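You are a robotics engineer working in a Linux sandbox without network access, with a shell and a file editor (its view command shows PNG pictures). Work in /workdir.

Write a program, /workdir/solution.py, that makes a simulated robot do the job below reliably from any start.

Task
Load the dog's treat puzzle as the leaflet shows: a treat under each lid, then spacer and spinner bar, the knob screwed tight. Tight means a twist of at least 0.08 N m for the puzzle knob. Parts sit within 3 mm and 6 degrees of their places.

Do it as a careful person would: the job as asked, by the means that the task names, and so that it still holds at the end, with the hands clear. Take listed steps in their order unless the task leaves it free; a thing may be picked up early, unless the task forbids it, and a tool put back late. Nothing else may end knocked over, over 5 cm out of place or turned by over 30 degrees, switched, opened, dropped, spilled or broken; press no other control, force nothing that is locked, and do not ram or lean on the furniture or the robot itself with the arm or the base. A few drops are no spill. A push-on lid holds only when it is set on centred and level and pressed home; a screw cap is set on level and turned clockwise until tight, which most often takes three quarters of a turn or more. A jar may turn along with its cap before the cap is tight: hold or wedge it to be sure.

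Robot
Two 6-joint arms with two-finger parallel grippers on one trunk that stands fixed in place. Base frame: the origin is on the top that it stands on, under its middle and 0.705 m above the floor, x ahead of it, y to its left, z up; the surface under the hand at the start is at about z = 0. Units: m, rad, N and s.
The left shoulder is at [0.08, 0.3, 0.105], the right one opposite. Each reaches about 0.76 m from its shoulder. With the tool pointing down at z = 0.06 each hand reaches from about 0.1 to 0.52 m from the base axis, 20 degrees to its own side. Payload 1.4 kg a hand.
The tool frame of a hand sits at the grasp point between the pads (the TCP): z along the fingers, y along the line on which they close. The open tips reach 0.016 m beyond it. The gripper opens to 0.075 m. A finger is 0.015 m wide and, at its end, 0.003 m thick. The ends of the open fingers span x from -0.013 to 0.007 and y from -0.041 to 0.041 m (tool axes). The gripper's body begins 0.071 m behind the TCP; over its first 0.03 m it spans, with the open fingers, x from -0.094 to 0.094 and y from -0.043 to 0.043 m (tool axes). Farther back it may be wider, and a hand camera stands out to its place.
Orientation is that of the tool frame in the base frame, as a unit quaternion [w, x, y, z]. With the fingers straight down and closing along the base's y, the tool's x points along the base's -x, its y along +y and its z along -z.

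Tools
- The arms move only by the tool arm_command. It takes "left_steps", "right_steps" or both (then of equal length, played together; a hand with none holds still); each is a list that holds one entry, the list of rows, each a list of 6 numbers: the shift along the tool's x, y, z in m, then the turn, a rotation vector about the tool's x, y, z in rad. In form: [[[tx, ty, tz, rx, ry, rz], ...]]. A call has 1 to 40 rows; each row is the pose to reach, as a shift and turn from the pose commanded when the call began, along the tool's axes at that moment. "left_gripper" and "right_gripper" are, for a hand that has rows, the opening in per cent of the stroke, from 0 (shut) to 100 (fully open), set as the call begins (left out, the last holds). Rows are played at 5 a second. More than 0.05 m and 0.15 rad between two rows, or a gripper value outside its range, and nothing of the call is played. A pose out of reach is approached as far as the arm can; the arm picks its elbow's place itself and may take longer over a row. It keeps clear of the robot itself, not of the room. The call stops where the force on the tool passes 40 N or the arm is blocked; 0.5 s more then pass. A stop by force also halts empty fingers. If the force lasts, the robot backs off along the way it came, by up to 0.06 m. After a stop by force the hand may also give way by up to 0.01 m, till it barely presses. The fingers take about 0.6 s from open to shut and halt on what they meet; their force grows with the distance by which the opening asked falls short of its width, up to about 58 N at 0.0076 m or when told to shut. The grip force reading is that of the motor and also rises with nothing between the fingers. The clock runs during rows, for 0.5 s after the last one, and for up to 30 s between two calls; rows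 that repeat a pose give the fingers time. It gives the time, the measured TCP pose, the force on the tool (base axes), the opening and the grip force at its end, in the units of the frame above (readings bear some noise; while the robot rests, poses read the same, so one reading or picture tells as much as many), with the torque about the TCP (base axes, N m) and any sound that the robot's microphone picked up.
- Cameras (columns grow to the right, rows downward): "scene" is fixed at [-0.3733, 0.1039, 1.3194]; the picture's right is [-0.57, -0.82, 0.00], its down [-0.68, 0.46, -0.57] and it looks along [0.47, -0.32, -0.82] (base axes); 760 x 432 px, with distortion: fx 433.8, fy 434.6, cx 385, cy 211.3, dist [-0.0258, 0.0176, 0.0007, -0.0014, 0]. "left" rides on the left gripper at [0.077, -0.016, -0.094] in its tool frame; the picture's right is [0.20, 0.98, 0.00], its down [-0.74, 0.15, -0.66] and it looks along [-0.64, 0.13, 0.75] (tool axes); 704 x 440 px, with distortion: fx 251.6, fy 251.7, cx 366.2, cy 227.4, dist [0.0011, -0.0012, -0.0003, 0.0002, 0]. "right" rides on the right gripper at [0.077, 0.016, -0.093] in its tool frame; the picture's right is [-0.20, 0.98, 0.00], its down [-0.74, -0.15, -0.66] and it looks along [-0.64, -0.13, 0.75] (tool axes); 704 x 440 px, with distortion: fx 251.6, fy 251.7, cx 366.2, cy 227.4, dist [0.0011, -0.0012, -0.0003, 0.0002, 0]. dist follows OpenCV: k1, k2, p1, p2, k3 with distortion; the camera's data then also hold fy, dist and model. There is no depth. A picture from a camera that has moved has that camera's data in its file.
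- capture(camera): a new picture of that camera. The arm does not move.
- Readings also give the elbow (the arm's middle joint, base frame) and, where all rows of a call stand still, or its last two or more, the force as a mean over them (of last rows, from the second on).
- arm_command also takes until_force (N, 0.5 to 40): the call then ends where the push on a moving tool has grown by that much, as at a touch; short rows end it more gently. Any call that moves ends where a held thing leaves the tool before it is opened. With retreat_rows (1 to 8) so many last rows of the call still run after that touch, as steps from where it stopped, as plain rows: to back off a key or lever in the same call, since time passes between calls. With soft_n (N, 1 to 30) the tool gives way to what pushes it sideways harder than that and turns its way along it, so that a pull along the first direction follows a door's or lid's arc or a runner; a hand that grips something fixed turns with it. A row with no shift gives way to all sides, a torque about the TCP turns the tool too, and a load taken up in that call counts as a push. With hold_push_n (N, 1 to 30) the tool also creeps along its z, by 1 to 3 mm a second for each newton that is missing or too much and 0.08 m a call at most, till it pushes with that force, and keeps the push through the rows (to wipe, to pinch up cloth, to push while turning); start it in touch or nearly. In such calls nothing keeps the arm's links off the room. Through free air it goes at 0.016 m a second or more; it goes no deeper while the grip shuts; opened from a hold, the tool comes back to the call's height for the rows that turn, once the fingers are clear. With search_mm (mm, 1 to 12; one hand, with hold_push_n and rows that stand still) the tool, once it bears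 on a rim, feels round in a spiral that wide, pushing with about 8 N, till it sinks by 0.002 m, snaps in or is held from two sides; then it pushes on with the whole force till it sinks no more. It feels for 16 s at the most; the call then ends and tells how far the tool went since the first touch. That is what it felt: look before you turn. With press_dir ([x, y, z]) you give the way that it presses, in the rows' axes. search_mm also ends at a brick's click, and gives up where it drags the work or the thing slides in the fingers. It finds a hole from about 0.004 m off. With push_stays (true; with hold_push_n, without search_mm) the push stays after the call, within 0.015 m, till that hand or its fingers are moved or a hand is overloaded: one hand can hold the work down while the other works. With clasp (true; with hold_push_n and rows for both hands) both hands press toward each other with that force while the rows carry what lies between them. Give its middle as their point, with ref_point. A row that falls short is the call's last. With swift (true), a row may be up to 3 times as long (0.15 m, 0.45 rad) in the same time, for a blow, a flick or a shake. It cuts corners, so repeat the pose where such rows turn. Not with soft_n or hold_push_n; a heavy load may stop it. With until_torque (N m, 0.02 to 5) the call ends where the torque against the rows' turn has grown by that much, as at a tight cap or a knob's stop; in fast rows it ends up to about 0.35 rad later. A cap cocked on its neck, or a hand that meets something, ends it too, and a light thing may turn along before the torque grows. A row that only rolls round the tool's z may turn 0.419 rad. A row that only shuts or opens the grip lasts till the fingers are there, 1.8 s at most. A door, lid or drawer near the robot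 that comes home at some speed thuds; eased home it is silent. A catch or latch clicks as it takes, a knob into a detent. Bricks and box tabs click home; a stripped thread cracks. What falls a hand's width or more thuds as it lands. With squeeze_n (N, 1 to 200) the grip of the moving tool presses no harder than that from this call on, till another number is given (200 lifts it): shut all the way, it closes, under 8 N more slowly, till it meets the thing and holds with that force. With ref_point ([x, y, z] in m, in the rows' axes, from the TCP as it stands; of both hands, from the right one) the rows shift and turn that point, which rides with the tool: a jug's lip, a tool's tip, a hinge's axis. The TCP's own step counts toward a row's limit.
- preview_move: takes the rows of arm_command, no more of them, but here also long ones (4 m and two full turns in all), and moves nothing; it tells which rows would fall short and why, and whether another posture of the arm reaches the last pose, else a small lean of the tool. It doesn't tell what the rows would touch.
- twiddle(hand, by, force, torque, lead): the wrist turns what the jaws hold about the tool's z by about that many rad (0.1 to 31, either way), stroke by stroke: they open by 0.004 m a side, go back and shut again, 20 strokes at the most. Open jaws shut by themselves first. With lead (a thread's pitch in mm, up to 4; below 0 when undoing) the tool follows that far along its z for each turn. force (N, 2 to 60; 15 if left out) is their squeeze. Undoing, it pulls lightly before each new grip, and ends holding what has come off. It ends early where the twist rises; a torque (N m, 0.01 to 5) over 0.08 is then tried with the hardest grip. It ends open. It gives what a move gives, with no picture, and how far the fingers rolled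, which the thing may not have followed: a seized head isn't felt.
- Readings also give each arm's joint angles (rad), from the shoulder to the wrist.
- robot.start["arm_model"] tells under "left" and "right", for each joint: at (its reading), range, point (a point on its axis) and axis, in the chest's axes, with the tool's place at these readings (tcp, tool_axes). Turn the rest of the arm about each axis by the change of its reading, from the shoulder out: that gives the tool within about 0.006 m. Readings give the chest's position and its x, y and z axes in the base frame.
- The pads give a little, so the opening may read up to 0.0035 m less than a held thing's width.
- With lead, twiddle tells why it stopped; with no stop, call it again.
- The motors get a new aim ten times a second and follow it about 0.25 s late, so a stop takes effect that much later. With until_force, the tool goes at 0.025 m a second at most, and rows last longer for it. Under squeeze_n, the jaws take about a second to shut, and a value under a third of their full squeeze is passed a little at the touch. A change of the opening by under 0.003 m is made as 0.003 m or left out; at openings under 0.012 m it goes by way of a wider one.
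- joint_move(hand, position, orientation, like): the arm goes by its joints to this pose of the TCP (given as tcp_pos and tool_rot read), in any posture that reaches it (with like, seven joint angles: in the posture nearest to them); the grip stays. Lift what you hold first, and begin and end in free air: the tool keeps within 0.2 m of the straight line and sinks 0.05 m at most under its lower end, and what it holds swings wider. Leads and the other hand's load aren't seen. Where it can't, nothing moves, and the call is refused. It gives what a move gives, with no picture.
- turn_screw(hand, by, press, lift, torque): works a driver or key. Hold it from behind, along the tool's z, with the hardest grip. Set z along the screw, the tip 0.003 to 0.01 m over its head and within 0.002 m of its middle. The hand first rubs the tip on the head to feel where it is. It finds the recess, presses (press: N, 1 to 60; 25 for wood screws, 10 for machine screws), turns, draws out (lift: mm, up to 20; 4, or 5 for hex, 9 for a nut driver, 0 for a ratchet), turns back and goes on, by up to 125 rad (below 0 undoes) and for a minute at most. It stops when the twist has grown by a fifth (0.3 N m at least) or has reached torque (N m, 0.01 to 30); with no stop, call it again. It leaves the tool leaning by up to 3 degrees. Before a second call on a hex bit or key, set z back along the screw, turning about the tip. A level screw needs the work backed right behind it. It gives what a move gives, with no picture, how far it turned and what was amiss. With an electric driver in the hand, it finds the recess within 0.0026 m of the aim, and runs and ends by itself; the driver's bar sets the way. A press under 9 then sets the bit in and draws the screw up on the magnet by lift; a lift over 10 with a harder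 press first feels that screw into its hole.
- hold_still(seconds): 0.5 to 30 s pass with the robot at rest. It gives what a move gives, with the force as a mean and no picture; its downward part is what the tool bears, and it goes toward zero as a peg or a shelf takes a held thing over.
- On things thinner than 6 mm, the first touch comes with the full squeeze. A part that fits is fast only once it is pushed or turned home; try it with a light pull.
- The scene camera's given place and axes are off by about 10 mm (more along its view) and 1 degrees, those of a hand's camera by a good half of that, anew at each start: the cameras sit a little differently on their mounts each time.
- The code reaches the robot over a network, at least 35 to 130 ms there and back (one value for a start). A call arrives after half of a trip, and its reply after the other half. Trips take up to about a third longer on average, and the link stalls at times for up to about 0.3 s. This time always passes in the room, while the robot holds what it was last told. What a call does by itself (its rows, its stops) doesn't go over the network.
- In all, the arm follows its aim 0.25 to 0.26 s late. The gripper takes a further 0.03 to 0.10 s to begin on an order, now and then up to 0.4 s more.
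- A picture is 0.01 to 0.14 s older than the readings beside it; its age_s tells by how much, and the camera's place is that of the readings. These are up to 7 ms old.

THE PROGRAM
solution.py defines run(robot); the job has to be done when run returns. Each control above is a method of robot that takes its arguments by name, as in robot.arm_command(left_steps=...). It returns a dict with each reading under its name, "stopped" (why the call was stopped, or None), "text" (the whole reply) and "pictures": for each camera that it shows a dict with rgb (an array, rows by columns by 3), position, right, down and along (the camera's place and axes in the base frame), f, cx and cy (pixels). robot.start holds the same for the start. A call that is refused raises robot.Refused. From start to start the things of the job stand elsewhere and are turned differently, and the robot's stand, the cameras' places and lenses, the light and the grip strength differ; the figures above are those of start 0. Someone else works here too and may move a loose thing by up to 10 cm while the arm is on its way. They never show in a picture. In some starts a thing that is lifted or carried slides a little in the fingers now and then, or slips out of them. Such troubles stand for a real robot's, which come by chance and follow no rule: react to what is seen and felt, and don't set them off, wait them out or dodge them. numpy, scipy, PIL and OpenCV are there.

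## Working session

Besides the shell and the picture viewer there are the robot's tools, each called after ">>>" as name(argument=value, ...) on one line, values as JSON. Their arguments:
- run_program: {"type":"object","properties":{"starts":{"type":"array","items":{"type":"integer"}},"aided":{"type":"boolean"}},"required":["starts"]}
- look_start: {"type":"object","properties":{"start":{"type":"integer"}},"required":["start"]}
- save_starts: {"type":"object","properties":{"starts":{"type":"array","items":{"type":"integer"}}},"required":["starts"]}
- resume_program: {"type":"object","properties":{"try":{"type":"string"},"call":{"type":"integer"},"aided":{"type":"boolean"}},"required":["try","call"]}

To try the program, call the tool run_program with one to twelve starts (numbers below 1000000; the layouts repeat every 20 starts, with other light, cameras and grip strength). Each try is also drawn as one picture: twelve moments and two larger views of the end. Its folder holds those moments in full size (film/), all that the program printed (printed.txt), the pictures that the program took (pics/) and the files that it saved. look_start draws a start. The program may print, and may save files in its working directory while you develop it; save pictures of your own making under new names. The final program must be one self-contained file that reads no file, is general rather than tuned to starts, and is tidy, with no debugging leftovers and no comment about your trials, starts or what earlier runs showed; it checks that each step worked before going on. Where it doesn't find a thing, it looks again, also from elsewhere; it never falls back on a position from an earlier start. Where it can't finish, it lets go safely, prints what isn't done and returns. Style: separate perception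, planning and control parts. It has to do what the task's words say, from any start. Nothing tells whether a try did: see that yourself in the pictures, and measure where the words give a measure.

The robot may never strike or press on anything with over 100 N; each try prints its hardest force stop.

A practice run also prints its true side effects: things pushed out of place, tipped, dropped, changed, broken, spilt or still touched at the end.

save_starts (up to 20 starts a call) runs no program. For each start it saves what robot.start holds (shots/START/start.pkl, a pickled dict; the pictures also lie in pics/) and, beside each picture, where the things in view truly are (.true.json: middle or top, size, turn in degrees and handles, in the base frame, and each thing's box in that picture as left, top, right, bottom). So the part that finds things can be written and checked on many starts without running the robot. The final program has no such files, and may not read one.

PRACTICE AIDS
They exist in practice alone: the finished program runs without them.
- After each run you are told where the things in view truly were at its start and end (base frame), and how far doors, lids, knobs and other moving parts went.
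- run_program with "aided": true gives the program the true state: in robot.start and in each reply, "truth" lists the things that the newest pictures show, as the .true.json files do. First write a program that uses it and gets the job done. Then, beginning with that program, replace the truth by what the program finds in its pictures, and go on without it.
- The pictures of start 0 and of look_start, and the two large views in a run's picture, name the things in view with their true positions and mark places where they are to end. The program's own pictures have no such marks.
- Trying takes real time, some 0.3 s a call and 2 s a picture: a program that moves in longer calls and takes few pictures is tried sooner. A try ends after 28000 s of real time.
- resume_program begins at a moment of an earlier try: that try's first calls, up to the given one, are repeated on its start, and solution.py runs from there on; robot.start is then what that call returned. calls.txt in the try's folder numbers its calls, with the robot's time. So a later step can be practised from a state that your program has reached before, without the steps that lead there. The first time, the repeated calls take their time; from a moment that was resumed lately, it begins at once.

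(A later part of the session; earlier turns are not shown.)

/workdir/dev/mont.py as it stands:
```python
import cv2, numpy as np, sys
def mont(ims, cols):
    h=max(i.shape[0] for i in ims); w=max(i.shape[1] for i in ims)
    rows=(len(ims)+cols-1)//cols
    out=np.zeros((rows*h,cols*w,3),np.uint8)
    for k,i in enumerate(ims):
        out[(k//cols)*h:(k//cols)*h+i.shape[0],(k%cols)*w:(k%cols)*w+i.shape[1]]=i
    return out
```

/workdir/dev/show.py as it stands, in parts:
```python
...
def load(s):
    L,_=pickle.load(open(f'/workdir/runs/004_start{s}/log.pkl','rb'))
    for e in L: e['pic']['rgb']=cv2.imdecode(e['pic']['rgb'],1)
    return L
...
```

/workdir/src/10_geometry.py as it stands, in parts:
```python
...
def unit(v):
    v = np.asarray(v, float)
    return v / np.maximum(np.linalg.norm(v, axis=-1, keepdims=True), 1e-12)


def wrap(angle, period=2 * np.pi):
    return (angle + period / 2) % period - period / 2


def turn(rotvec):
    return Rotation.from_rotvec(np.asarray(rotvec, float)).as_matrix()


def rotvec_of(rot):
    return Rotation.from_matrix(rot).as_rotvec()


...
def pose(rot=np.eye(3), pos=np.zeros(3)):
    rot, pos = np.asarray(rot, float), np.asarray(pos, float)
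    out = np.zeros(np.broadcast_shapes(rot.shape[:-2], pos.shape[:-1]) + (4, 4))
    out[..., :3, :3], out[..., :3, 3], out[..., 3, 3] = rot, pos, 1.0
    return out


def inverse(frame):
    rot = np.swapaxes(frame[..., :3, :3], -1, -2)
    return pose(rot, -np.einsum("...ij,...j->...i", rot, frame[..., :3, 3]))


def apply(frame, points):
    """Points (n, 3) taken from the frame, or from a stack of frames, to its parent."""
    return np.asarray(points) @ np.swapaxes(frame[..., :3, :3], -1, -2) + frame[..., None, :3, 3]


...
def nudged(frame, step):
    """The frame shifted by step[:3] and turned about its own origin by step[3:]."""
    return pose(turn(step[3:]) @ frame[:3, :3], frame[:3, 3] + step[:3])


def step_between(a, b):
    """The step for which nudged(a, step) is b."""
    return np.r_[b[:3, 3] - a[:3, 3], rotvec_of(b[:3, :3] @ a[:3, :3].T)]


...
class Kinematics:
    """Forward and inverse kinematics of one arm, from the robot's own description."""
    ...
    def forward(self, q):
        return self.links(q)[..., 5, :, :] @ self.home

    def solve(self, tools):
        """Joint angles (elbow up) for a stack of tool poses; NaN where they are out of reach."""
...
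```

View /workdir/view/a.png

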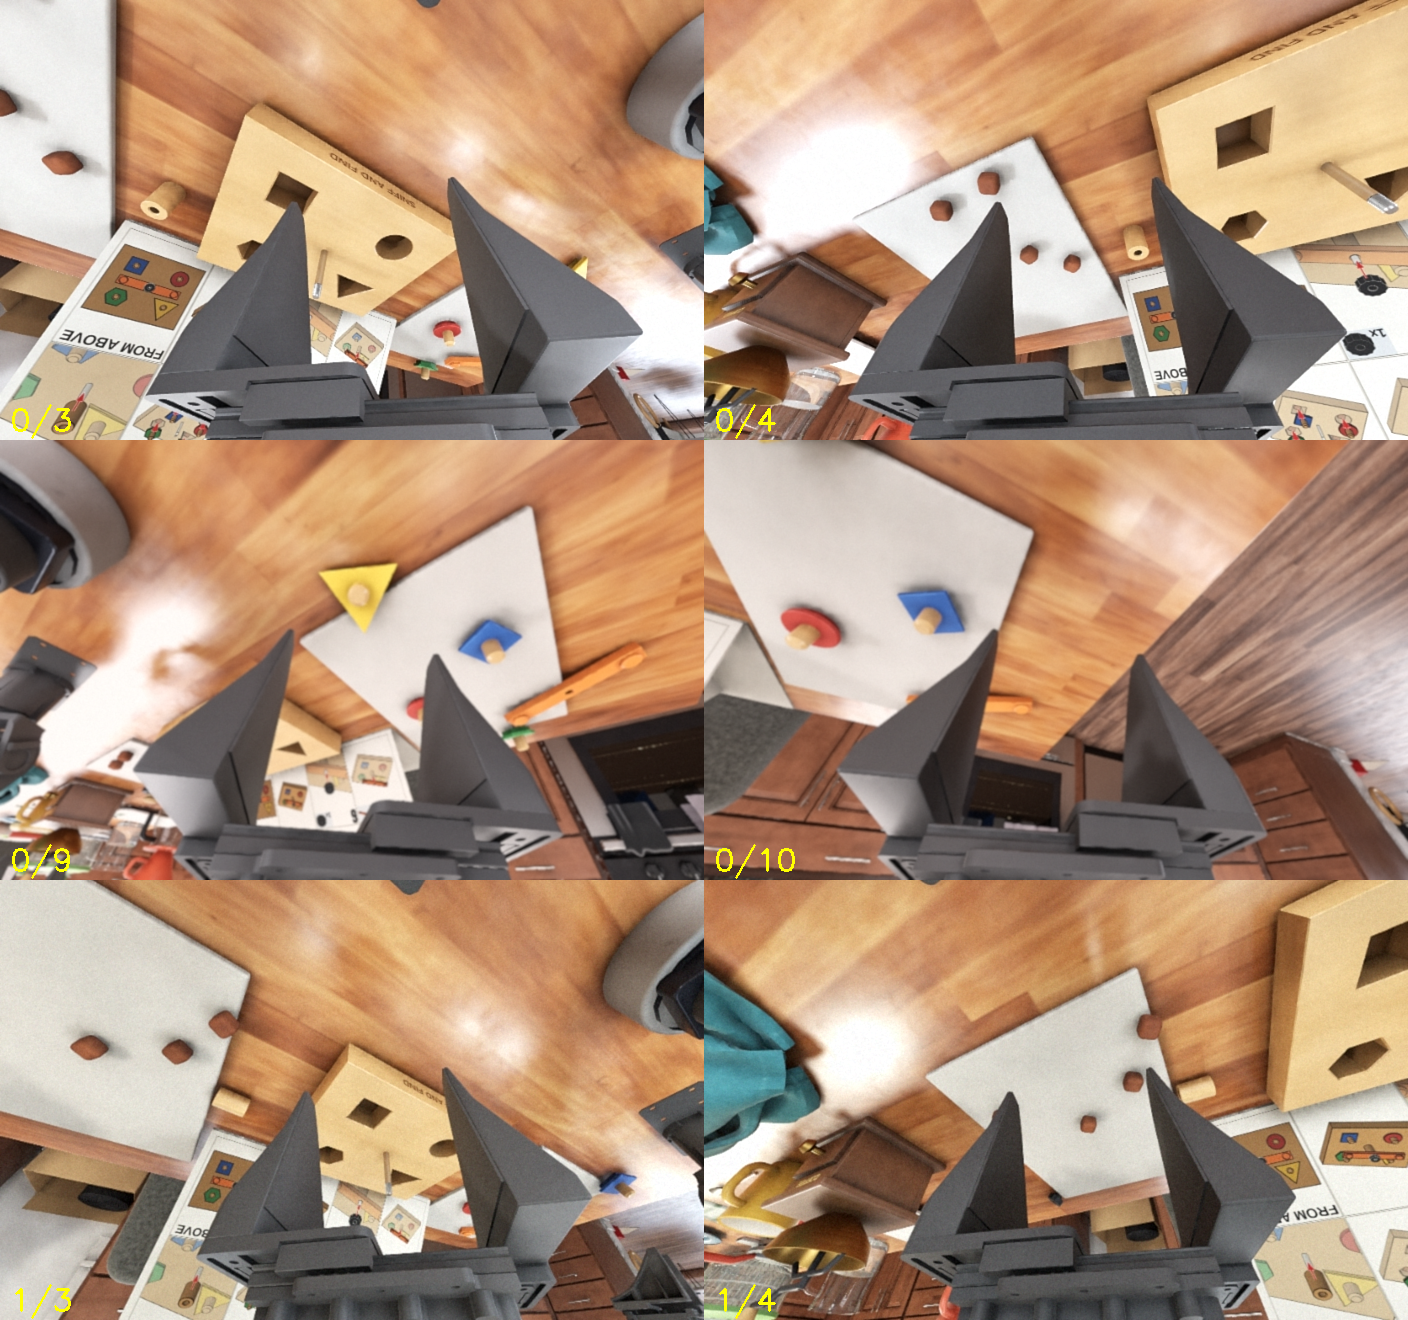

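```bash
cd /workdir && cat > src/00_head.py <<'E'
"""Load the dog's treat puzzle: treats, lids, spacer, spinner bar and knob, in the leaflet's order.

The file has five parts: geometry, the shapes of the things, perception, planning and control.
The hand cameras fit the known shapes to the edges in their pictures. The puzzle doubles as the
target on which the arms' joint readings are calibrated.
"""

from dataclasses import dataclass, field, replace

import cv2
import numpy as np
from scipy.spatial import ConvexHull
from scipy.spatial.transform import Rotation

E
cat > src/20_shapes.py <<'E'


# ----------------------------------------------------------------------------
# The shapes of the things
# ----------------------------------------------------------------------------

MM = 1e-3


@dataclass(frozen=True)
class Colour:
    """A paint as ranges of CIELAB lightness, chroma and hue (degrees)."""

    lightness: tuple
    chroma: tuple
    hue: tuple = (-180, 180)

    def likeness(self, lab):
        def within(value, limits, soft):
            return np.clip(np.minimum(value - limits[0], limits[1] - value) / soft + 1.0, 0.0, 1.0)

        middle = np.mean(self.hue)
        hue = middle + wrap(np.degrees(np.arctan2(lab[..., 2], lab[..., 1])) - middle, 360.0)
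        return (within(lab[..., 0], self.lightness, 12.0) * within(hue, self.hue, 8.0)
                * within(np.hypot(lab[..., 1], lab[..., 2]), self.chroma, 8.0))


BEECH = Colour((55, 100), (16, 55), (74, 100))
DOWEL = Colour((35, 100), (14, 55), (62, 100))
RED = Colour((15, 80), (35, 120), (15, 45))
BLUE = Colour((10, 80), (22, 120), (-105, -60))
GREEN = Colour((15, 85), (22, 120), (125, 165))
YELLOW = Colour((45, 100), (50, 120), (80, 105))
ORANGE = Colour((35, 90), (35, 120), (48, 72))
BROWN = Colour((12, 62), (18, 55), (32, 54))
BLACK = Colour((0, 35), (0, 12))
GREY = Colour((0, 60), (0, 10))


def ring(radius, sides=32, phase=0.0):
    angle = phase + 2 * np.pi * np.arange(sides) / sides
    return radius * np.c_[np.cos(angle), np.sin(angle)]


def oblong(half_x, half_y):
    return np.array([[1, 1], [-1, 1], [-1, -1], [1, -1]]) * [half_x, half_y]


def at_height(outline, height):
    return np.c_[outline, np.full(len(outline), height)]


def prism(outline, low, high):
    return np.r_[at_height(outline, low), at_height(outline, high)]


def barrel(radius, low, high, bevel):
    return np.r_[prism(ring(radius), low + bevel, high - bevel), prism(ring(radius - bevel), low, high)]


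class Solid:
    """A convex body, given by its corners in millimetres. One with no colour only hides others."""

    def __init__(self, corners, colour=None):
        hull = ConvexHull(np.asarray(corners) * MM)
        face, corner = np.nonzero(hull.neighbors > np.arange(len(hull.neighbors))[:, None])
        other = hull.neighbors[face, corner]
        bent = np.sum(hull.equations[face, :3] * hull.equations[other, :3], axis=1) < 1.0 - 1e-9
        ends = hull.simplices[face[:, None], (corner[:, None] + [1, 2]) % 3]
        self.colour, self.corners = colour, hull.points[hull.vertices]
        self.planes = np.unique(np.round(hull.equations, 9), axis=0)
        self.edges = hull.points[ends[bent]]
        self.sides = hull.equations[np.c_[face, other][bent]]

    def outline(self, eye):
        """The silhouette's edges, each with a direction that points off the body."""
        facing = self.sides @ np.r_[eye, 1.0] > 0
        edges = self.edges[facing[:, 0] != facing[:, 1]]
        return edges, edges[:, 0] - self.corners.mean(axis=0)

    def distance(self, points):
        """A lower bound of the distance to the body; negative inside it."""
        return np.max(points @ self.planes[:, :3].T + self.planes[:, 3], axis=-1)

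    def hides(self, eye, points, margin):
        start = self.planes @ np.r_[eye, 1.0] - margin
        slope = (points - eye) @ self.planes[:, :3].T
        cross = -start / np.where(np.abs(slope) < 1e-12, 1e-12, slope)
        enter = np.max(np.where(slope < 0, cross, 0.0), axis=1)
        return enter < np.minimum(np.min(np.where(slope < 0, np.inf, cross), axis=1), 0.998)


class Rim:
    """The border of a level face, in millimetres: that of a hole in it, or its outer one."""

    def __init__(self, outline, height, colour, hole=True, up=1.0):
        corners = at_height(outline, height) * MM
        self.colour, self.up = colour, up
        self.edges = np.stack([corners, np.roll(corners, -1, axis=0)], axis=1)
        self.away = (corners - corners.mean(axis=0)) * (-1.0 if hole else 1.0)

    def outline(self, eye):
        sight = unit(eye - self.edges[:, 0])[:, 2] * self.up > 0.25
        return self.edges[sight], self.away[sight]


@dataclass(eq=False)
class Shape:
    solids: list
    rims: list = field(default_factory=list)

    def __post_init__(self):
        self.corners = np.concatenate([solid.corners for solid in self.solids])


# The puzzle's frame lies in the middle of its top, with x toward the leaflet and y to the left.
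PUZZLE_HEIGHT = 36 * MM
POST_TOP = 61 * MM
WELL_DEPTH = 30 * MM
WELLS = {   # middle, radius to the corners, number of sides, direction of the first corner
    "triangular": ((44.8, 62.0), 32.6, 3, 0.0),
    "hexagonal": ((49.8, -62.0), 22.8, 6, np.pi / 6),
    "round": ((-49.8, 62.0), 21.0, 32, 0.0),
    "square": ((-49.8, -62.0), 26.6, 4, np.pi / 4),
}
BLOCK = Solid(prism(oblong(100, 120), -36, 0))
POST = Solid(barrel(4, -1, 61, 0.8))
LEAFLET = Solid([[x, y, z] for x, z in [(122, -36), (257, 231), (318, -36)] for y in (-211, 211)])
PUZZLE = Shape([BLOCK, POST], [Rim(oblong(100, 120), 0, BEECH, hole=False)]
               + [Rim(middle + ring(*outline), 0, BEECH) for middle, *outline in WELLS.values()])

# A finger in the tool's frame, with y counted outward from its pad.
FINGER_TIP = np.array([[6, 0, 15], [-7, 0, 15], [6, 3, 15], [-7, 3, 15],
                       [6, 0, -10], [3, 9, -10], [-24, 0, -10], [-24, 6, -10]])
FINGER_ROOT = np.array([[6, 0, -10], [3, 9, -10], [-24, 0, -10], [-24, 6, -10],
                        [6, 3, -54], [6, 25, -54], [4, 26, -63], [6, 3, -63],
                        [-48, 1, -42], [-48, 20, -63], [-48, 1, -63]])
PALM = Solid(prism(oblong(45, 65) - [40, 0], -100, -62))


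def fingers(opening):
    """The gripper's shape at this opening."""
    def both(corners, colour):
        return [Solid((corners + [0, opening / MM / 2, 0]) * [1, side, 1], colour) for side in (-1, 1)]

    return Shape(both(FINGER_TIP, GREY) + both(FINGER_ROOT, GREY) + [PALM])
E
cat > dev/lib.py <<'E'
import sys,glob,pickle,json,time
sys.path.insert(0,'/workdir/dev')
from mont import mont
for f in sorted(glob.glob('/workdir/src/[0-8]*.py')): exec(compile(open(f).read(),f,'exec'))
np.set_printoptions(linewidth=200,suppress=True,precision=2)
def start_of(s): return pickle.load(open(f'/workdir/shots/{s%20}/start.pkl','rb'))
def load4(s):
    L,_=pickle.load(open(f'/workdir/runs/004_start{s}/log.pkl','rb'))
    for e in L: e['pic']['rgb']=cv2.imdecode(e['pic']['rgb'],1)
    return L
S4=[0,1,3,4,5,6,9,10,12,13,16,18]
E
python3 - <<'E'
import sys; sys.path.insert(0,'/workdir/dev')
from lib import *
e=load4(0)[3]; print({k:v for k,v in e['pic'].items() if k!='rgb'}); print(e['r']); print(e['truth'][:3])
st=start_of(0); k=Kinematics(st,'right')
for e in load4(0)[:6]:
    q=np.array(e['r']['right_joint angles'])[k.JOINTS]; T=k.forward(q); p=e['pic']
    cam=pose(np.c_[p['right'],p['down'],p['along']],p['position']); M=inverse(T)@cam
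    print((T[:3,3]-e['r']['right_tcp_pos'])*1e3, M[:3,3]*1e3, np.degrees(rotvec_of(M[:3,:3])))
E
```

```text
{'position': array([ 0.1 , -0.24,  0.23]), 'right': array([-0.54,  0.84,  0.01]), 'down': array([0.61, 0.38, 0.7 ]), 'along': array([ 0.58,  0.39, -0.71]), 'f': 251.6, 'cx': 366.2, 'cy': 227.4, 'fy': 251.7, 'dist': array([ 0., -0., -0.,  0.,  0.]), 'model': 'radial', 'age_s': 0.082}
{'stopped': None, 'time': 6.9, 'left_tcp_pos': [0.3927, 0.294, 0.1172], 'left_tool_rot': [-0.016, 0.0, 1.0, -0.006], 'left_wrist_force': [-0.8, 0.4, -0.2], 'left_wrist_torque': [0.03, 0.03, -0.03], 'left_gripper_width': 0.075, 'left_finger_force': 0.0, 'left_joint angles': [0.01, 0.438, 0.0, 1.326, 1.408, 1.559, 0.01], 'left_elbow': [0.192, 0.2989, 0.344], 'right_tcp_pos': [0.169, -0.1905, 0.143], 'right_tool_rot': [0.027, -0.378, 0.925, 0.012], 'right_wrist_force': [1.7, 0.1, 2.9], 'right_wrist_torque': [0.06, 0.01, 0.02], 'right_gripper_width': 0.075, 'right_finger_force': 0.2, 'right_joint angles': [0.785, -0.333, 0.0, 2.021, 1.395, 1.571, 0.007], 'right_elbow': [0.0131, -0.3471, 0.355], 'chest position': [0.0001, -0.0001, 0.1049], 'chest axes': [[1.0, 0.0, 0.0], [0.0, 1.0, 0.0], [0.0, 0.0, 1.0]]}
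[{'name': 'round lid', 'centre': [0.397, 0.13, 0.027], 'size': [0.05, 0.05, 0.035], 'yaw': -90.0, 'tilt': 0, 'foot_top_z': [0.009, 0.044]}, {'name': 'dog treat', 'centre': [0.235, -0.508, 0.018], 'size': [0.019, 0.019, 0.018], 'yaw': 61.0, 'tilt': 0, 'foot_top_z': [0.009, 0.027]}, {'name': 'square lid', 'centre': [0.317, 0.244, 0.027], 'size': [0.046, 0.046, 0.035], 'yaw': -150.0, 'tilt': 0, 'foot_top_z': [0.009, 0.044]}]
[ 0.1   0.26 -0.51] [ 77.74  15.6  -94.07] [-29.56 -36.37  96.84]
[-0.03  0.11 -0.13] [ 77.34  16.27 -93.88] [-29.43 -36.39  96.82]
[ 0.43 -0.03 -0.05] [ 77.38  16.71 -93.66] [-29.43 -36.21  96.72]
[-0.07 -0.48 -0.12] [ 77.04  16.59 -93.69] [-29.55 -36.29  96.97]
[0.21 0.06 0.08] [ 77.71  16.22 -93.61] [-29.45 -36.32  96.85]
[ 0.24  0.38 -0.22] [ 78.17  15.51 -92.81] [-29.23 -36.19  96.93]
```

```bash
cd /workdir && cat > src/30_fit.py <<'E'


# ----------------------------------------------------------------------------
# Perception: fitting a shape to the edges in a picture
# ----------------------------------------------------------------------------

EDGE_BIAS = 0.25        # pixels by which all edges of a thing may seem to lie too far out or in


def spread_of(shift, spin):
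    """The covariance of a pose from the standard deviations of its shift (m) and turn (degrees)."""
    return np.diag(np.r_[np.broadcast_to(shift, 3), np.radians(np.broadcast_to(spin, 3))] ** 2)


def camera_of(picture):
    axes = np.c_[picture["right"], picture["down"], picture["along"]]
    return pose(turn(rotvec_of(axes)), picture["position"])


class View:
    """A picture with the camera's pose and the gripper's place in front of it."""

    def __init__(self, picture, camera):
        smooth = cv2.GaussianBlur(picture["rgb"].astype(np.float32) / 255, (0, 0), 0.7)
        self.lab = cv2.cvtColor(smooth, cv2.COLOR_RGB2Lab)
        self.size = np.array(smooth.shape[1::-1])
        self.focal = np.array([picture["f"], picture["fy"]])
        self.centre = np.array([picture["cx"], picture["cy"]])
        self.lens = np.array(picture["dist"], float)
        self.camera = camera
        self.screens = []       # (shape, pose) of what may hide things

    @property
    def eye(self):
        return self.camera[:3, 3]

    def project(self, points):
        local = (points - self.eye) @ self.camera[:3, :3]
        flat = np.clip(local[..., :2] / np.maximum(local[..., 2:], 1e-3), -3.0, 3.0)
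        square = np.minimum(np.sum(flat ** 2, axis=-1, keepdims=True), 4.0)
        k1, k2, p1, p2, _ = self.lens
        flat = flat * (1 + k1 * square + k2 * square ** 2 + 2 * (flat @ [p2, p1])[..., None]) + square * [p2, p1]
        return flat * self.focal + self.centre

    def colours(self, pixels):
        grid = pixels.reshape(len(pixels), -1, 2).astype(np.float32)
        lab = cv2.remap(self.lab, grid, None, cv2.INTER_LINEAR, borderMode=cv2.BORDER_REPLICATE)
        return lab.reshape(pixels.shape[:-1] + (3,))

    def frames(self, pixels, border=4):
        return np.all((pixels > border) & (pixels < self.size - border), axis=-1)

    def shows(self, points, screens=()):
        seen = self.frames(self.project(points))
        for shape, frame in self.screens + list(screens):
            eye, local = apply(inverse(frame), [self.eye])[0], apply(inverse(frame), points)
            for solid in shape.solids:
                seen &= ~solid.hides(eye, local, 1.0 * MM)
        return seen


class Contour:
    """Points along the visible outline of a shape, and how they move in the picture with its pose."""

    def __init__(self, view, shape, frame, screens=()):
        eye = apply(inverse(frame), [view.eye])[0]
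        extent = np.ptp(shape.corners, axis=0).max() / np.linalg.norm(eye)
        spacing = np.clip(extent / 40, 1.5 / view.focal[0], 5.0 / view.focal[0])
        self.pieces = [piece for piece in shape.solids + shape.rims if piece.colour]
        points, along, away, owner = self.sample(eye, spacing)
        free = np.ones(len(points), bool)
        for solid in shape.solids:
            own = owner == (self.pieces.index(solid) if solid.colour else -1)
            free &= own | ~solid.hides(eye, points, -0.05 * MM)
        points, owner = apply(frame, points[free]), owner[free]
        along, away = along[free] @ frame[:3, :3].T, away[free] @ frame[:3, :3].T
        seen = view.shows(points, screens)
        self.share = seen.sum() / max(len(seen), 1)
        self.points, self.owner, along, away = points[seen], owner[seen], along[seen], away[seen]

        across = unit(np.cross(self.points - view.eye, along))
        across *= np.where(np.sum(across * away, axis=1) < 0, -1.0, 1.0)[:, None]
        self.pixels = view.project(self.points)
        self.tangents = unit(view.project(self.points + 1e-4 * along) - self.pixels)
        normals = self.tangents[:, ::-1] * [1, -1]
        gain = np.sum((view.project(self.points + 1e-4 * across) - self.pixels) * normals, axis=1)[:, None] / 1e-4
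        self.normals = normals * np.sign(gain)
        self.motion = np.abs(gain) * np.c_[across, np.cross(self.points - frame[:3, 3], across)]

    def sample(self, eye, spacing):
        parts = []
        for index, piece in enumerate(self.pieces):
            edges, away = piece.outline(eye)
            length = np.linalg.norm(unit(edges[:, 0] - eye) - unit(edges[:, 1] - eye), axis=1)
            spots = np.arange(spacing / 2, length.sum(), spacing)
            which = np.searchsorted(np.cumsum(length), spots)
            share = (np.cumsum(length)[which] - spots) / length[which]
            run = edges[which, 0] - edges[which, 1]
            parts.append((edges[which, 1] + share[:, None] * run, unit(run), away[which], np.full(len(which), index)))
        return [np.concatenate(column) for column in zip(*parts)]

    def edges(self, view, reach):
        """The best few edges across each point, within reach: their offsets (pixels) and merits."""
        steps = np.arange(-np.ceil(reach) - 3.0, np.ceil(reach) + 3.1, 0.5)
        line = self.pixels[:, None] + steps[:, None] * self.normals[:, None]
        before, lab, after = (view.colours(line + k * self.tangents[:, None]) for k in (-1.0, 0.0, 1.0))
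        lab = (before + lab + after) / 3
        rise = np.linalg.norm(lab[:, 7:-3] - lab[:, 3:-7], axis=2)
        slant = np.linalg.norm((after - before)[:, 6:-6], axis=2)
        like = np.zeros(lab.shape[:2])
        for index, piece in enumerate(self.pieces):
            like[self.owner == index] = piece.colour.likeness(lab[self.owner == index])
        last, peak, following = rise[:, :-2], rise[:, 1:-1], rise[:, 2:]
        merit = (peak ** 2 / (peak ** 2 + 3.0 ** 2 + 3.0 * slant ** 2) * (peak >= last) * (peak > following)
                 * like[:, 2:-10] * (1.0 - 0.4 * like[:, 11:-1]))
        offset = steps[6:-6] + 0.25 * (following - last) / np.maximum(2 * peak - last - following, 1e-6)
        best = np.argsort(-merit, axis=1)[:, :4]
        return np.take_along_axis(offset, best, 1).clip(-99, 99), np.take_along_axis(merit, best, 1)


@dataclass
class Match:
    pose: np.ndarray
    information: np.ndarray     # what the picture alone tells about the pose
    support: float = 0.0        # mean merit of the edges that lie on the visible outline
    share: float = 0.0          # how much of the outline is in view
    count: int = 0


def fit(view, shape, start, spread, screens=(), rounds=4):
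    """The pose near start at which the shape's outline lies best on the picture's edges."""
    rng = np.random.default_rng(0)
    prior = np.zeros((7, 7))
    prior[:6, :6], prior[6, 6] = np.linalg.inv(spread), EDGE_BIAS ** -2
    frame, search = start, spread
    for _ in range(rounds):
        contour = Contour(view, shape, frame, screens)
        if len(contour.points) < 10:
            return Match(start, np.zeros((6, 6)))
        doubt = np.sqrt(np.quantile(np.sum(contour.motion @ search * contour.motion, axis=1), 0.8))
        offset, merit = contour.edges(view, np.clip(2.5 * doubt, 2.5, 45.0))
        motion = np.c_[contour.motion, np.ones(len(offset))]
        back = np.r_[step_between(frame, start), 0.0]

        def pulls(steps, width):
            return merit * np.exp(-0.5 * ((offset - (steps @ motion.T)[..., None]) / width) ** 2)

        def worth(steps, width):
            return pulls(steps, width).max(axis=2).sum(axis=1) - np.sum((steps - back) @ prior * (steps - back), axis=1)

        steps, widest = np.zeros((1, 7)), np.clip(doubt / 3, 1.0, 5.0)
        if doubt > 2.0:
            drawn = np.c_[rng.normal(size=(300, 6)) @ np.linalg.cholesky(search).T, np.zeros(300)]
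            steps = np.r_[steps, drawn[np.argsort(-worth(drawn, widest))[:12]]]
        for width in np.geomspace(widest, max(widest / 4, 0.6), 6):
            pull = pulls(steps, width)
            scale = 1.0 / (pull.sum(axis=2) + 0.25) / width ** 2
            data = np.swapaxes(motion * (pull.sum(axis=2) * scale)[..., None], 1, 2) @ motion
            wish = ((pull * offset).sum(axis=2) * scale) @ motion + prior @ back
            steps = np.linalg.solve(data + prior, wish[..., None])[..., 0]
        best = np.argmax(worth(steps, width))
        frame, data = nudged(frame, steps[best, :6]), data[best]
        search = np.linalg.inv(np.linalg.inv(search) * 9 + data[:6, :6] * 0.002)
    information = data[:6, :6] - np.outer(data[:6, 6], data[6, :6]) / (data[6, 6] + prior[6, 6])
    support = pulls(steps[best][None], 1.0).max(axis=2).mean()
    return Match(frame, information, support, contour.share, len(offset))
E
cat >> dev/lib.py <<'E'
def draw(view,rgb,items,scale=1,box=None):
    im=cv2.resize(rgb[...,::-1],None,fx=scale,fy=scale,interpolation=cv2.INTER_CUBIC)
    for it in items:
        shape,frame=it[:2]; col=it[2] if len(it)>2 else (0,255,0)
        c=Contour(view,shape,frame)
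        for p in (c.pixels+0.5)*scale-0.5: cv2.circle(im,(int(round(p[0]*16)),int(round(p[1]*16))),10 if scale<2 else 16,col,-1,cv2.LINE_AA,4)
    if box is not None:
        x0,y0,w,h=[int(b*scale) for b in box]; im=cv2.copyMakeBorder(im,2000,2000,2000,2000,0)[2000+y0:2000+y0+h,2000+x0:2000+x0+w].copy()
    return im
def label(im,t):
    cv2.putText(im,str(t),(3,14),0,0.45,(0,0,0),3); cv2.putText(im,str(t),(3,14),0,0.45,(0,255,255),1); return im
def save(ims,cols,name='a'): cv2.imwrite(f'/workdir/view/{name}.png',mont(ims,cols))
def read_tool(r,side):
    q=r[side+'_tool_rot']; return pose(Rotation.from_quat([q[1],q[2],q[3],q[0]]).as_matrix(),r[side+'_tcp_pos'])
E
cat > /tmp/t.py <<'E'
import sys; sys.path.insert(0,'/workdir/dev')
from lib import *
ims=[]
for s,i in [(0,4),(1,10)]:
    e=load4(s)[i]; v=View(e['pic'],camera_of(e['pic'])); T=read_tool(e['r'],e['side']); F=fingers(0.075)
    t=time.time(); m=fit(v,F,T,spread_of(0.005,0.5)); print(time.time()-t,m.support,m.count,step_between(T,m.pose)*1e3)
    ims.append(draw(v,e['pic']['rgb'],[(F,m.pose)],2.5,(120,160,560,280)))
save(ims,1)
E
python3 /tmp/t.py
```

```text
0.025304555892944336 0.6075743636520728 152 [-5.76  4.71  2.81 17.72 -5.05 -0.84]
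0.020789384841918945 0.5532948025651407 144 [  1.71   3.69  -0.29   8.28  14.03 -19.25]
```

View /workdir/view/a.png

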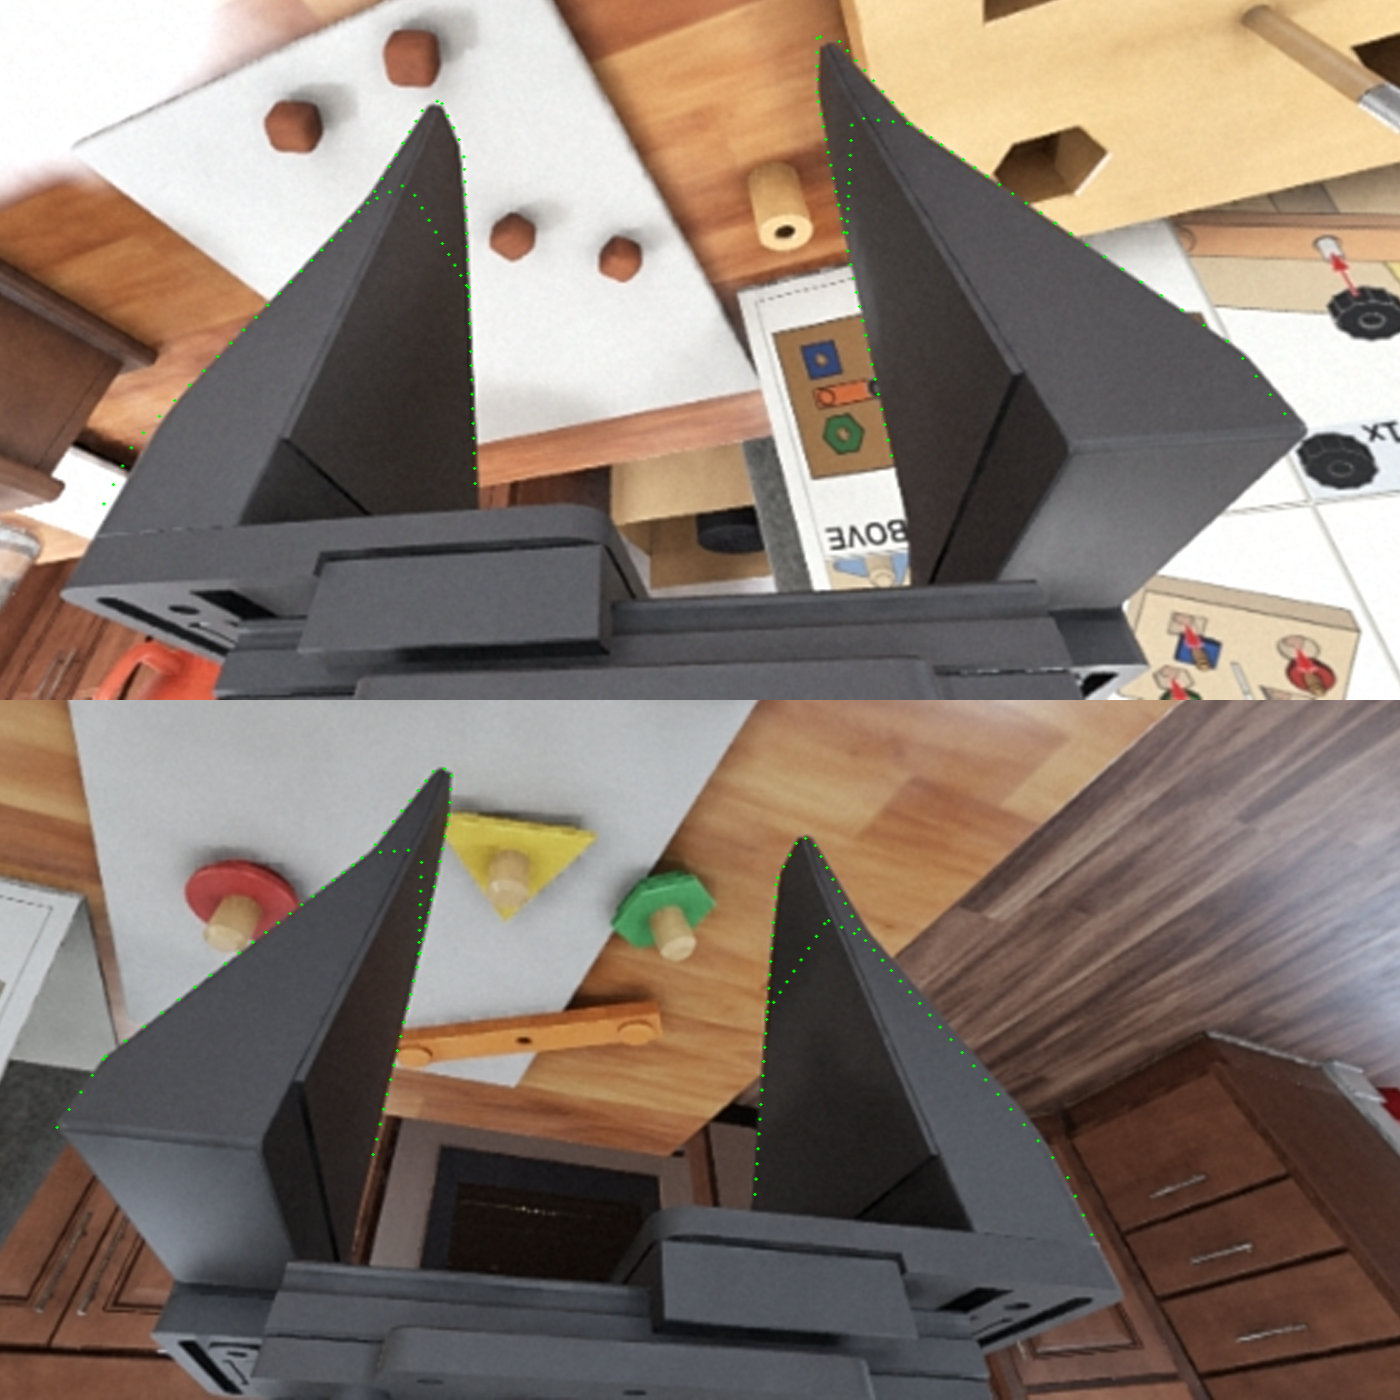

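```bash
cd /workdir && cat > dev/bas.py <<'E'
from lib import *
def sdist(view,shape,frame,px,owner):
    out=np.zeros(len(px)); pieces=[p for p in shape.solids+shape.rims if p.colour]
    for i,p in enumerate(pieces):
        m=owner==i
        if not m.any(): continue
        c=p.corners if isinstance(p,Solid) else p.edges[:,0]
        eq=ConvexHull(view.project(apply(frame,c))).equations
        d=(px[m]@eq[:,:2].T+eq[:,2]).max(1)
        if isinstance(p,Rim) and (p.away[0]@(c[0]-c.mean(0)))<0: d=-d
        out[m]=d
    return out
def bundle(make,g,sd,obs,its=5,reach=4,verbose=True,bias=False):
    """obs: dicts view, start, spread, arg, [screens]; pose is added"""
    g=np.array(g,float); g0=g.copy(); n=len(g); sd=np.broadcast_to(sd,n)
    for it in range(its):
        H=np.diag(sd**-2.); b=(g-g0)/sd**2; R=[]; cache={}
        for o in obs:
            a=o.get('arg')
            if a not in cache: cache[a]=[make(g,a)]+[make(g+np.eye(n)[i]*0.02,a) for i in range(n)]
            sh=cache[a]; v=o['view']
            if 'pose' not in o: o['pose']=fit(v,sh[0],o['start'],o['spread'],o.get('screens',())).pose
            c=Contour(v,sh[0],o['pose'],o.get('screens',()))
            if len(c.points)<10: continue
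            rr=max(2,reach*(1-it/its)); off,mer=c.edges(v,rr); k=np.argmax(mer*np.exp(-(off/rr)**2),1); i=np.arange(len(k)); off,mer=off[i,k],mer[i,k]; ok=mer>0.3
            if ok.sum()<10: continue
            px=(c.pixels+off[:,None]*c.normals)[ok]; ow=c.owner[ok]
            r=sdist(v,sh[0],o['pose'],px,ow); Jg=np.array([(sdist(v,s,o['pose'],px,ow)-r)/0.02 for s in sh[1:]]).T; Jp=-c.motion[ok]
            w=1/(1+(r/(rr/4))**2)/0.5**2; P=np.linalg.inv(o['spread']); back=step_between(o['start'],o['pose'])
            App=Jp.T@(Jp*w[:,None])+P; Agp=Jg.T@(Jp*w[:,None]); bp=Jp.T@(w*r)+P@back; K=Agp@np.linalg.inv(App)
            H+=Jg.T@(Jg*w[:,None])-K@Agp.T; b+=Jg.T@(w*r)-K@bp; o['sol']=(App,Agp,bp); R+=list(r); o['res']=np.median(abs(r))
        d=-np.linalg.solve(H,b); g+=d
        for o in obs:
            if 'sol' in o: App,Agp,bp=o.pop('sol'); o['pose']=nudged(o['pose'],-np.linalg.solve(App,bp+Agp.T@d))
        if verbose: print(it,len(R),'med %.3f'%np.median(np.abs(R)),g)
    print('sd',np.sqrt(np.diag(np.linalg.inv(H))))
    return g
E
cat > /tmp/t.py <<'E'
import sys; sys.path.insert(0,'/workdir/dev')
from bas import *
def make(g,op):
    a=g.reshape(-1,3)
    tn,tf,to,kink,A,B,far=a
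    tip=np.array([tn*[1,0,1],tf*[1,0,1],to,tf*[1,0,1]+[0,2,0],kink,[4,0,-14],[-24,3,-10],far,[4,3,-50]])
    root=np.array([kink,[2,2,-6],[-15,3,-10],A,B,[4,5,-63],[-44,5,-63],[-44,20,-63]])
    both=lambda c:[Solid((c+[0,op/MM/2,0])*[1,s,1],GREY) for s in(-1,1)]
    return Shape(both(tip)+both(root)+[PALM])
g=np.array([[6,0,15],[-7,0,14],[6,2,15],[3,9,-10],[6,23,-50],[4,26,-61],[-48,1,-42]],float).ravel()
obs=[]
for s in range(20):
    st=start_of(s)
    for side in ['left','right']:
        p=st['pictures'][side]; obs.append(dict(view=View(p,camera_of(p)),rgb=p['rgb'],start=read_tool(st,side),spread=spread_of(0.005,0.5),arg=0.075))
for s in [1,2,7]:
    L=pickle.load(open(f'/workdir/runs/003_start{s}/log.pkl','rb'))
    for e in L:
        if 'pic' in e and e['r'][e['side']+'_gripper_width']<0.07:
            p=e['pic']; w=e['r'][e['side']+'_gripper_width']
            if w>0.01: obs.append(dict(view=View(p,camera_of(p)),rgb=p['rgb'],start=read_tool(e['r'],e['side']),spread=spread_of(0.005,0.5),arg=w))
print(len(obs),[o['arg'] for o in obs[40:]])
g=bundle(make,g,2.0,obs,8,5,False); print(g.reshape(-1,3))
E=np.array([np.r_[(inverse(o['pose'])@o['view'].camera)[:3,3]-(inverse(o['start'])@o['view'].camera)[:3,3],np.degrees(rotvec_of(o['pose'][:3,:3].T@o['start'][:3,:3]))/1e3,o['res']/1e3]*1e3 for o in obs])
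print(E[:40].mean(0),E[:40].std(0)); print(E[40:]); print(E[[2,3,4,5,14,15]])
save([draw(o['view'],o['rgb'],[(make(g,o['arg']),o['pose'])],2.5,(120,160,560,230)) for o in [obs[6],obs[41]]],1)
E
python3 /tmp/t.py
```

```text
46 [0.0221, 0.0229, 0.0223, 0.0223, 0.0231, 0.0221]
sd [0.3  2.   0.18 0.15 2.   0.18 0.14 0.08 0.36 0.11 0.05 0.18 0.14 0.11 0.17 0.16 0.13 0.16 0.32 0.06 0.29]
[[  7.52   0.    16.8 ]
 [ -7.51   0.    15.35]
 [  5.93   2.98  15.1 ]
 [  6.16   7.65 -11.12]
 [  5.96  23.58 -48.4 ]
 [  0.67  29.18 -58.09]
 [-56.94   2.71 -40.4 ]]
[ 1.02 -0.59  1.2  -0.11  0.01 -0.13  0.15] [4.88 3.45 4.28 0.32 0.38 0.35 0.04]
[[ 5.81 -2.29 -1.94  0.65 -0.12  0.26  0.19]
 [ 1.14 -3.35  4.16  0.04 -0.59 -0.64  0.32]
 [ 8.34 -2.66  2.96 -0.06 -0.05  0.11  0.23]
 [ 0.68  7.75 -2.31  0.18  0.36 -0.3   0.23]
 [ 6.   -0.5   1.59  0.22 -0.04  0.95  0.19]
 [-2.14  0.81  1.29 -0.89 -0.4  -0.02  0.35]]
[[ 3.2  -3.88  1.48  0.35 -0.68 -0.76  0.14]
 [ 6.74 -1.89 -4.68  0.26 -0.04  0.21  0.17]
 [-0.42  7.43 -0.97 -0.1   0.85 -0.39  0.19]
 [11.3  -2.21 -1.72 -0.25  0.11 -0.04  0.21]
 [-0.7   1.53 -1.53 -0.82  0.02  0.61  0.13]
 [ 9.03 -1.72 -2.86 -0.34 -0.29  0.14  0.23]]
```

View /workdir/view/a.png

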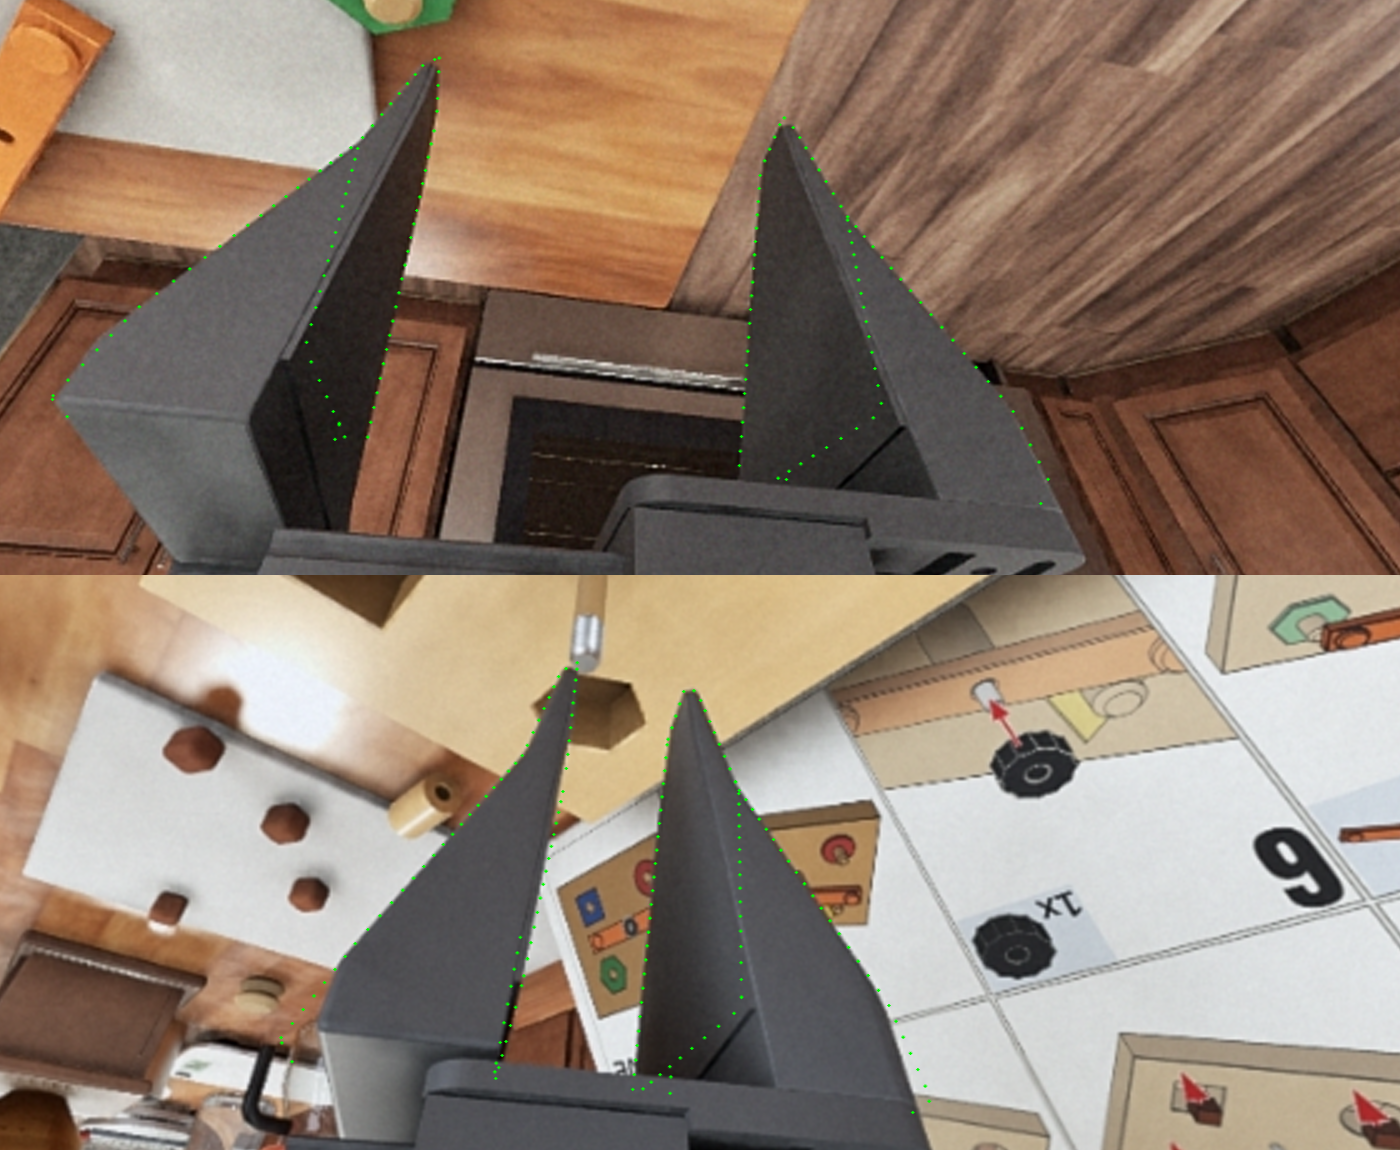

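```bash
cd /workdir && python3 - <<'E'
import re
p='src/30_fit.py'; s=open(p).read()
s=s.replace('''        free = np.ones(len(points), bool)
        for solid in shape.solids:
            own = owner == (self.pieces.index(solid) if solid.colour else -1)
            free &= own | ~solid.hides(eye, points, -0.05 * MM)
''','''        free = np.ones(len(points), bool)
        for solid in shape.solids:
            own = np.array([piece is solid for piece in self.pieces])[owner]
            seam = np.array([isinstance(piece, Solid) and piece.colour == solid.colour for piece in self.pieces])[owner]
            free &= own | ~solid.hides(eye, points + seam[:, None] * (points - eye), -0.05 * MM)
''')
open(p,'w').write(s)
p='dev/bas.py'; s=open(p).read()
s=s.replace('''        for o in obs:
            a=o.get('arg')
''','''        for o in obs:
          App=np.linalg.inv(o['spread']); Agp=np.zeros((n,6)); bp=None
          for v,a in o.get('views') or [(o['view'],o.get('arg'))]:
''').replace("sh=cache[a]; v=o['view']","sh=cache[a]")
s=s.replace('''            App=Jp.T@(Jp*w[:,None])+P; Agp=Jg.T@(Jp*w[:,None]); bp=Jp.T@(w*r)+P@back; K=Agp@np.linalg.inv(App)
            H+=Jg.T@(Jg*w[:,None])-K@Agp.T; b+=Jg.T@(w*r)-K@bp; o['sol']=(App,Agp,bp); R+=list(r); o['res']=np.median(abs(r))
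''','''            App=App+Jp.T@(Jp*w[:,None]); Agp=Agp+Jg.T@(Jp*w[:,None]); bp=Jp.T@(w*r)+(P@back if bp is None else bp)
            H+=Jg.T@(Jg*w[:,None]); b+=Jg.T@(w*r); R+=list(r); o['res']=np.median(abs(r))
          if bp is not None: K=Agp@np.linalg.inv(App); H-=K@Agp.T; b-=K@bp; o['sol']=(App,Agp,bp)
''')
open(p,'w').write(s)
E
cat > /tmp/t.py <<'E'
import sys; sys.path.insert(0,'/workdir/dev')
from bas import *
def make(g,op):
    a=g.reshape(-1,3)
    tn,tf,to,kink,A,B,far=a
    tip=np.array([tn,tf,to,tf+[0,2,0],kink,[4,tn[1],-14],[-24,3,-10],far,[4,3,-50]])
    root=np.array([kink,[2,2,-6],[-15,3,-10],A,B,[4,5,-63],[-44,5,-63],[-44,20,-63]])
    both=lambda c:[Solid((c+[0,op/MM/2,0])*[1,s,1],GREY) for s in(-1,1)]
    return Shape(both(tip)+both(root)+[PALM])
g=np.array([[7,0,16],[-7,0,15],[6,3,15],[6,8,-11],[6,23.5,-49],[2,28,-59],[-52,2,-41]],float).ravel()
obs={}
for s in range(20):
    st=start_of(s)
    for side in ['left','right']:
        p=st['pictures'][side]; M=inverse(read_tool(st,side))@camera_of(p); obs[s,side]=dict(views=[(View(p,M),0.075)],rgb=[p['rgb']],start=np.eye(4),spread=spread_of(0.0045,0.4))
for s in [1,2,7]:
    L=pickle.load(open(f'/workdir/runs/003_start{s}/log.pkl','rb'))
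    for e in L:
        if 'pic' in e and e['r'][e['side']+'_gripper_width']<0.07:
            p=e['pic']; w=e['r'][e['side']+'_gripper_width']; o=obs[s,e['side']]
            for k in range(4): o['views'].append((View(p,o['views'][0][0].camera),w)); o['rgb'].append(p['rgb'])
obs=list(obs.values())
g=bundle(make,g,3.0,obs,10,5,False); print(g.reshape(-1,3))
def err(o,T): c=o['views'][0][0].camera; return np.r_[(inverse(T)@c)[:3,3]-c[:3,3],np.degrees(rotvec_of(T[:3,:3].T))/1e3,o['res']/1e3]*1e3
E=np.array([err(o,o['pose']) for o in obs]); print(E.mean(0),E.std(0))
for i in [2,3,4,5,14,15]:
    o=obs[i]; print([err(o,fit(v,make(g,a),np.eye(4),o['spread']).pose)[:3] for v,a in o['views'][::4]])
o=obs[3]
save([draw(o['views'][k][0],o['rgb'][k],[(make(g,o['views'][k][1]),o['pose'])],2.5,(120,160,560,230)) for k in [0,1]],1)
E
python3 /tmp/t.py
```

```text
sd [0.22 0.03 0.21 0.23 0.03 0.2  0.2  0.03 0.19 0.19 0.02 0.17 0.2  0.04 0.16 0.2  0.05 0.16 0.23 0.03 0.18]
[[  3.19   0.08  18.66]
 [ -9.15  -0.48  15.48]
 [  5.07   1.78  15.59]
 [  6.48   6.27 -13.09]
 [  7.66  20.39 -49.31]
 [  3.05  24.77 -59.18]
 [-55.77   2.23 -36.46]]
[-1.17 -0.48  2.62 -0.08  0.05 -0.09  0.19] [4.39 3.81 4.49 0.77 0.54 0.73 0.03]
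[array([ 1.18, -0.85,  2.91]), array([0.6 , 0.67, 0.87]), array([ 0.58, -0.84,  0.24]), array([-0.43, -0.69,  0.93])]
[array([ 4.6 , -4.13, -3.  ]), array([ 1.47, -4.65, -1.44]), array([ 2.88, -2.97, -3.39]), array([ 2.61, -3.22, -3.94]), array([ 2.68, -3.26, -4.04]), array([ 2.44, -2.96, -3.28])]
[array([-2.31,  8.75,  1.04]), array([-3.74,  9.16,  0.8 ]), array([-3.54,  9.51,  0.31]), array([-1.64,  9.34, -2.71])]
[array([ 8.88, -4.25, -0.45]), array([ 6.68, -4.9 , -0.23]), array([ 5.88, -3.68, -0.79]), array([ 9.21, -2.95, -4.29]), array([ 6.41, -3.59, -0.71]), array([ 5.48, -3.69, -0.41])]
[array([-2.6 ,  2.92,  0.45]), array([-4.25,  3.76,  0.43]), array([-4.68,  2.25,  0.14]), array([-3.88,  2.11, -1.53])]
[array([ 6.33, -3.4 , -1.16]), array([ 4.65, -3.79, -1.75]), array([ 4.84, -3.05, -2.76]), array([ 4.37, -2.87, -1.92]), array([ 5.29, -2.62, -3.04]), array([ 3.69, -3.39, -2.6 ])]
```

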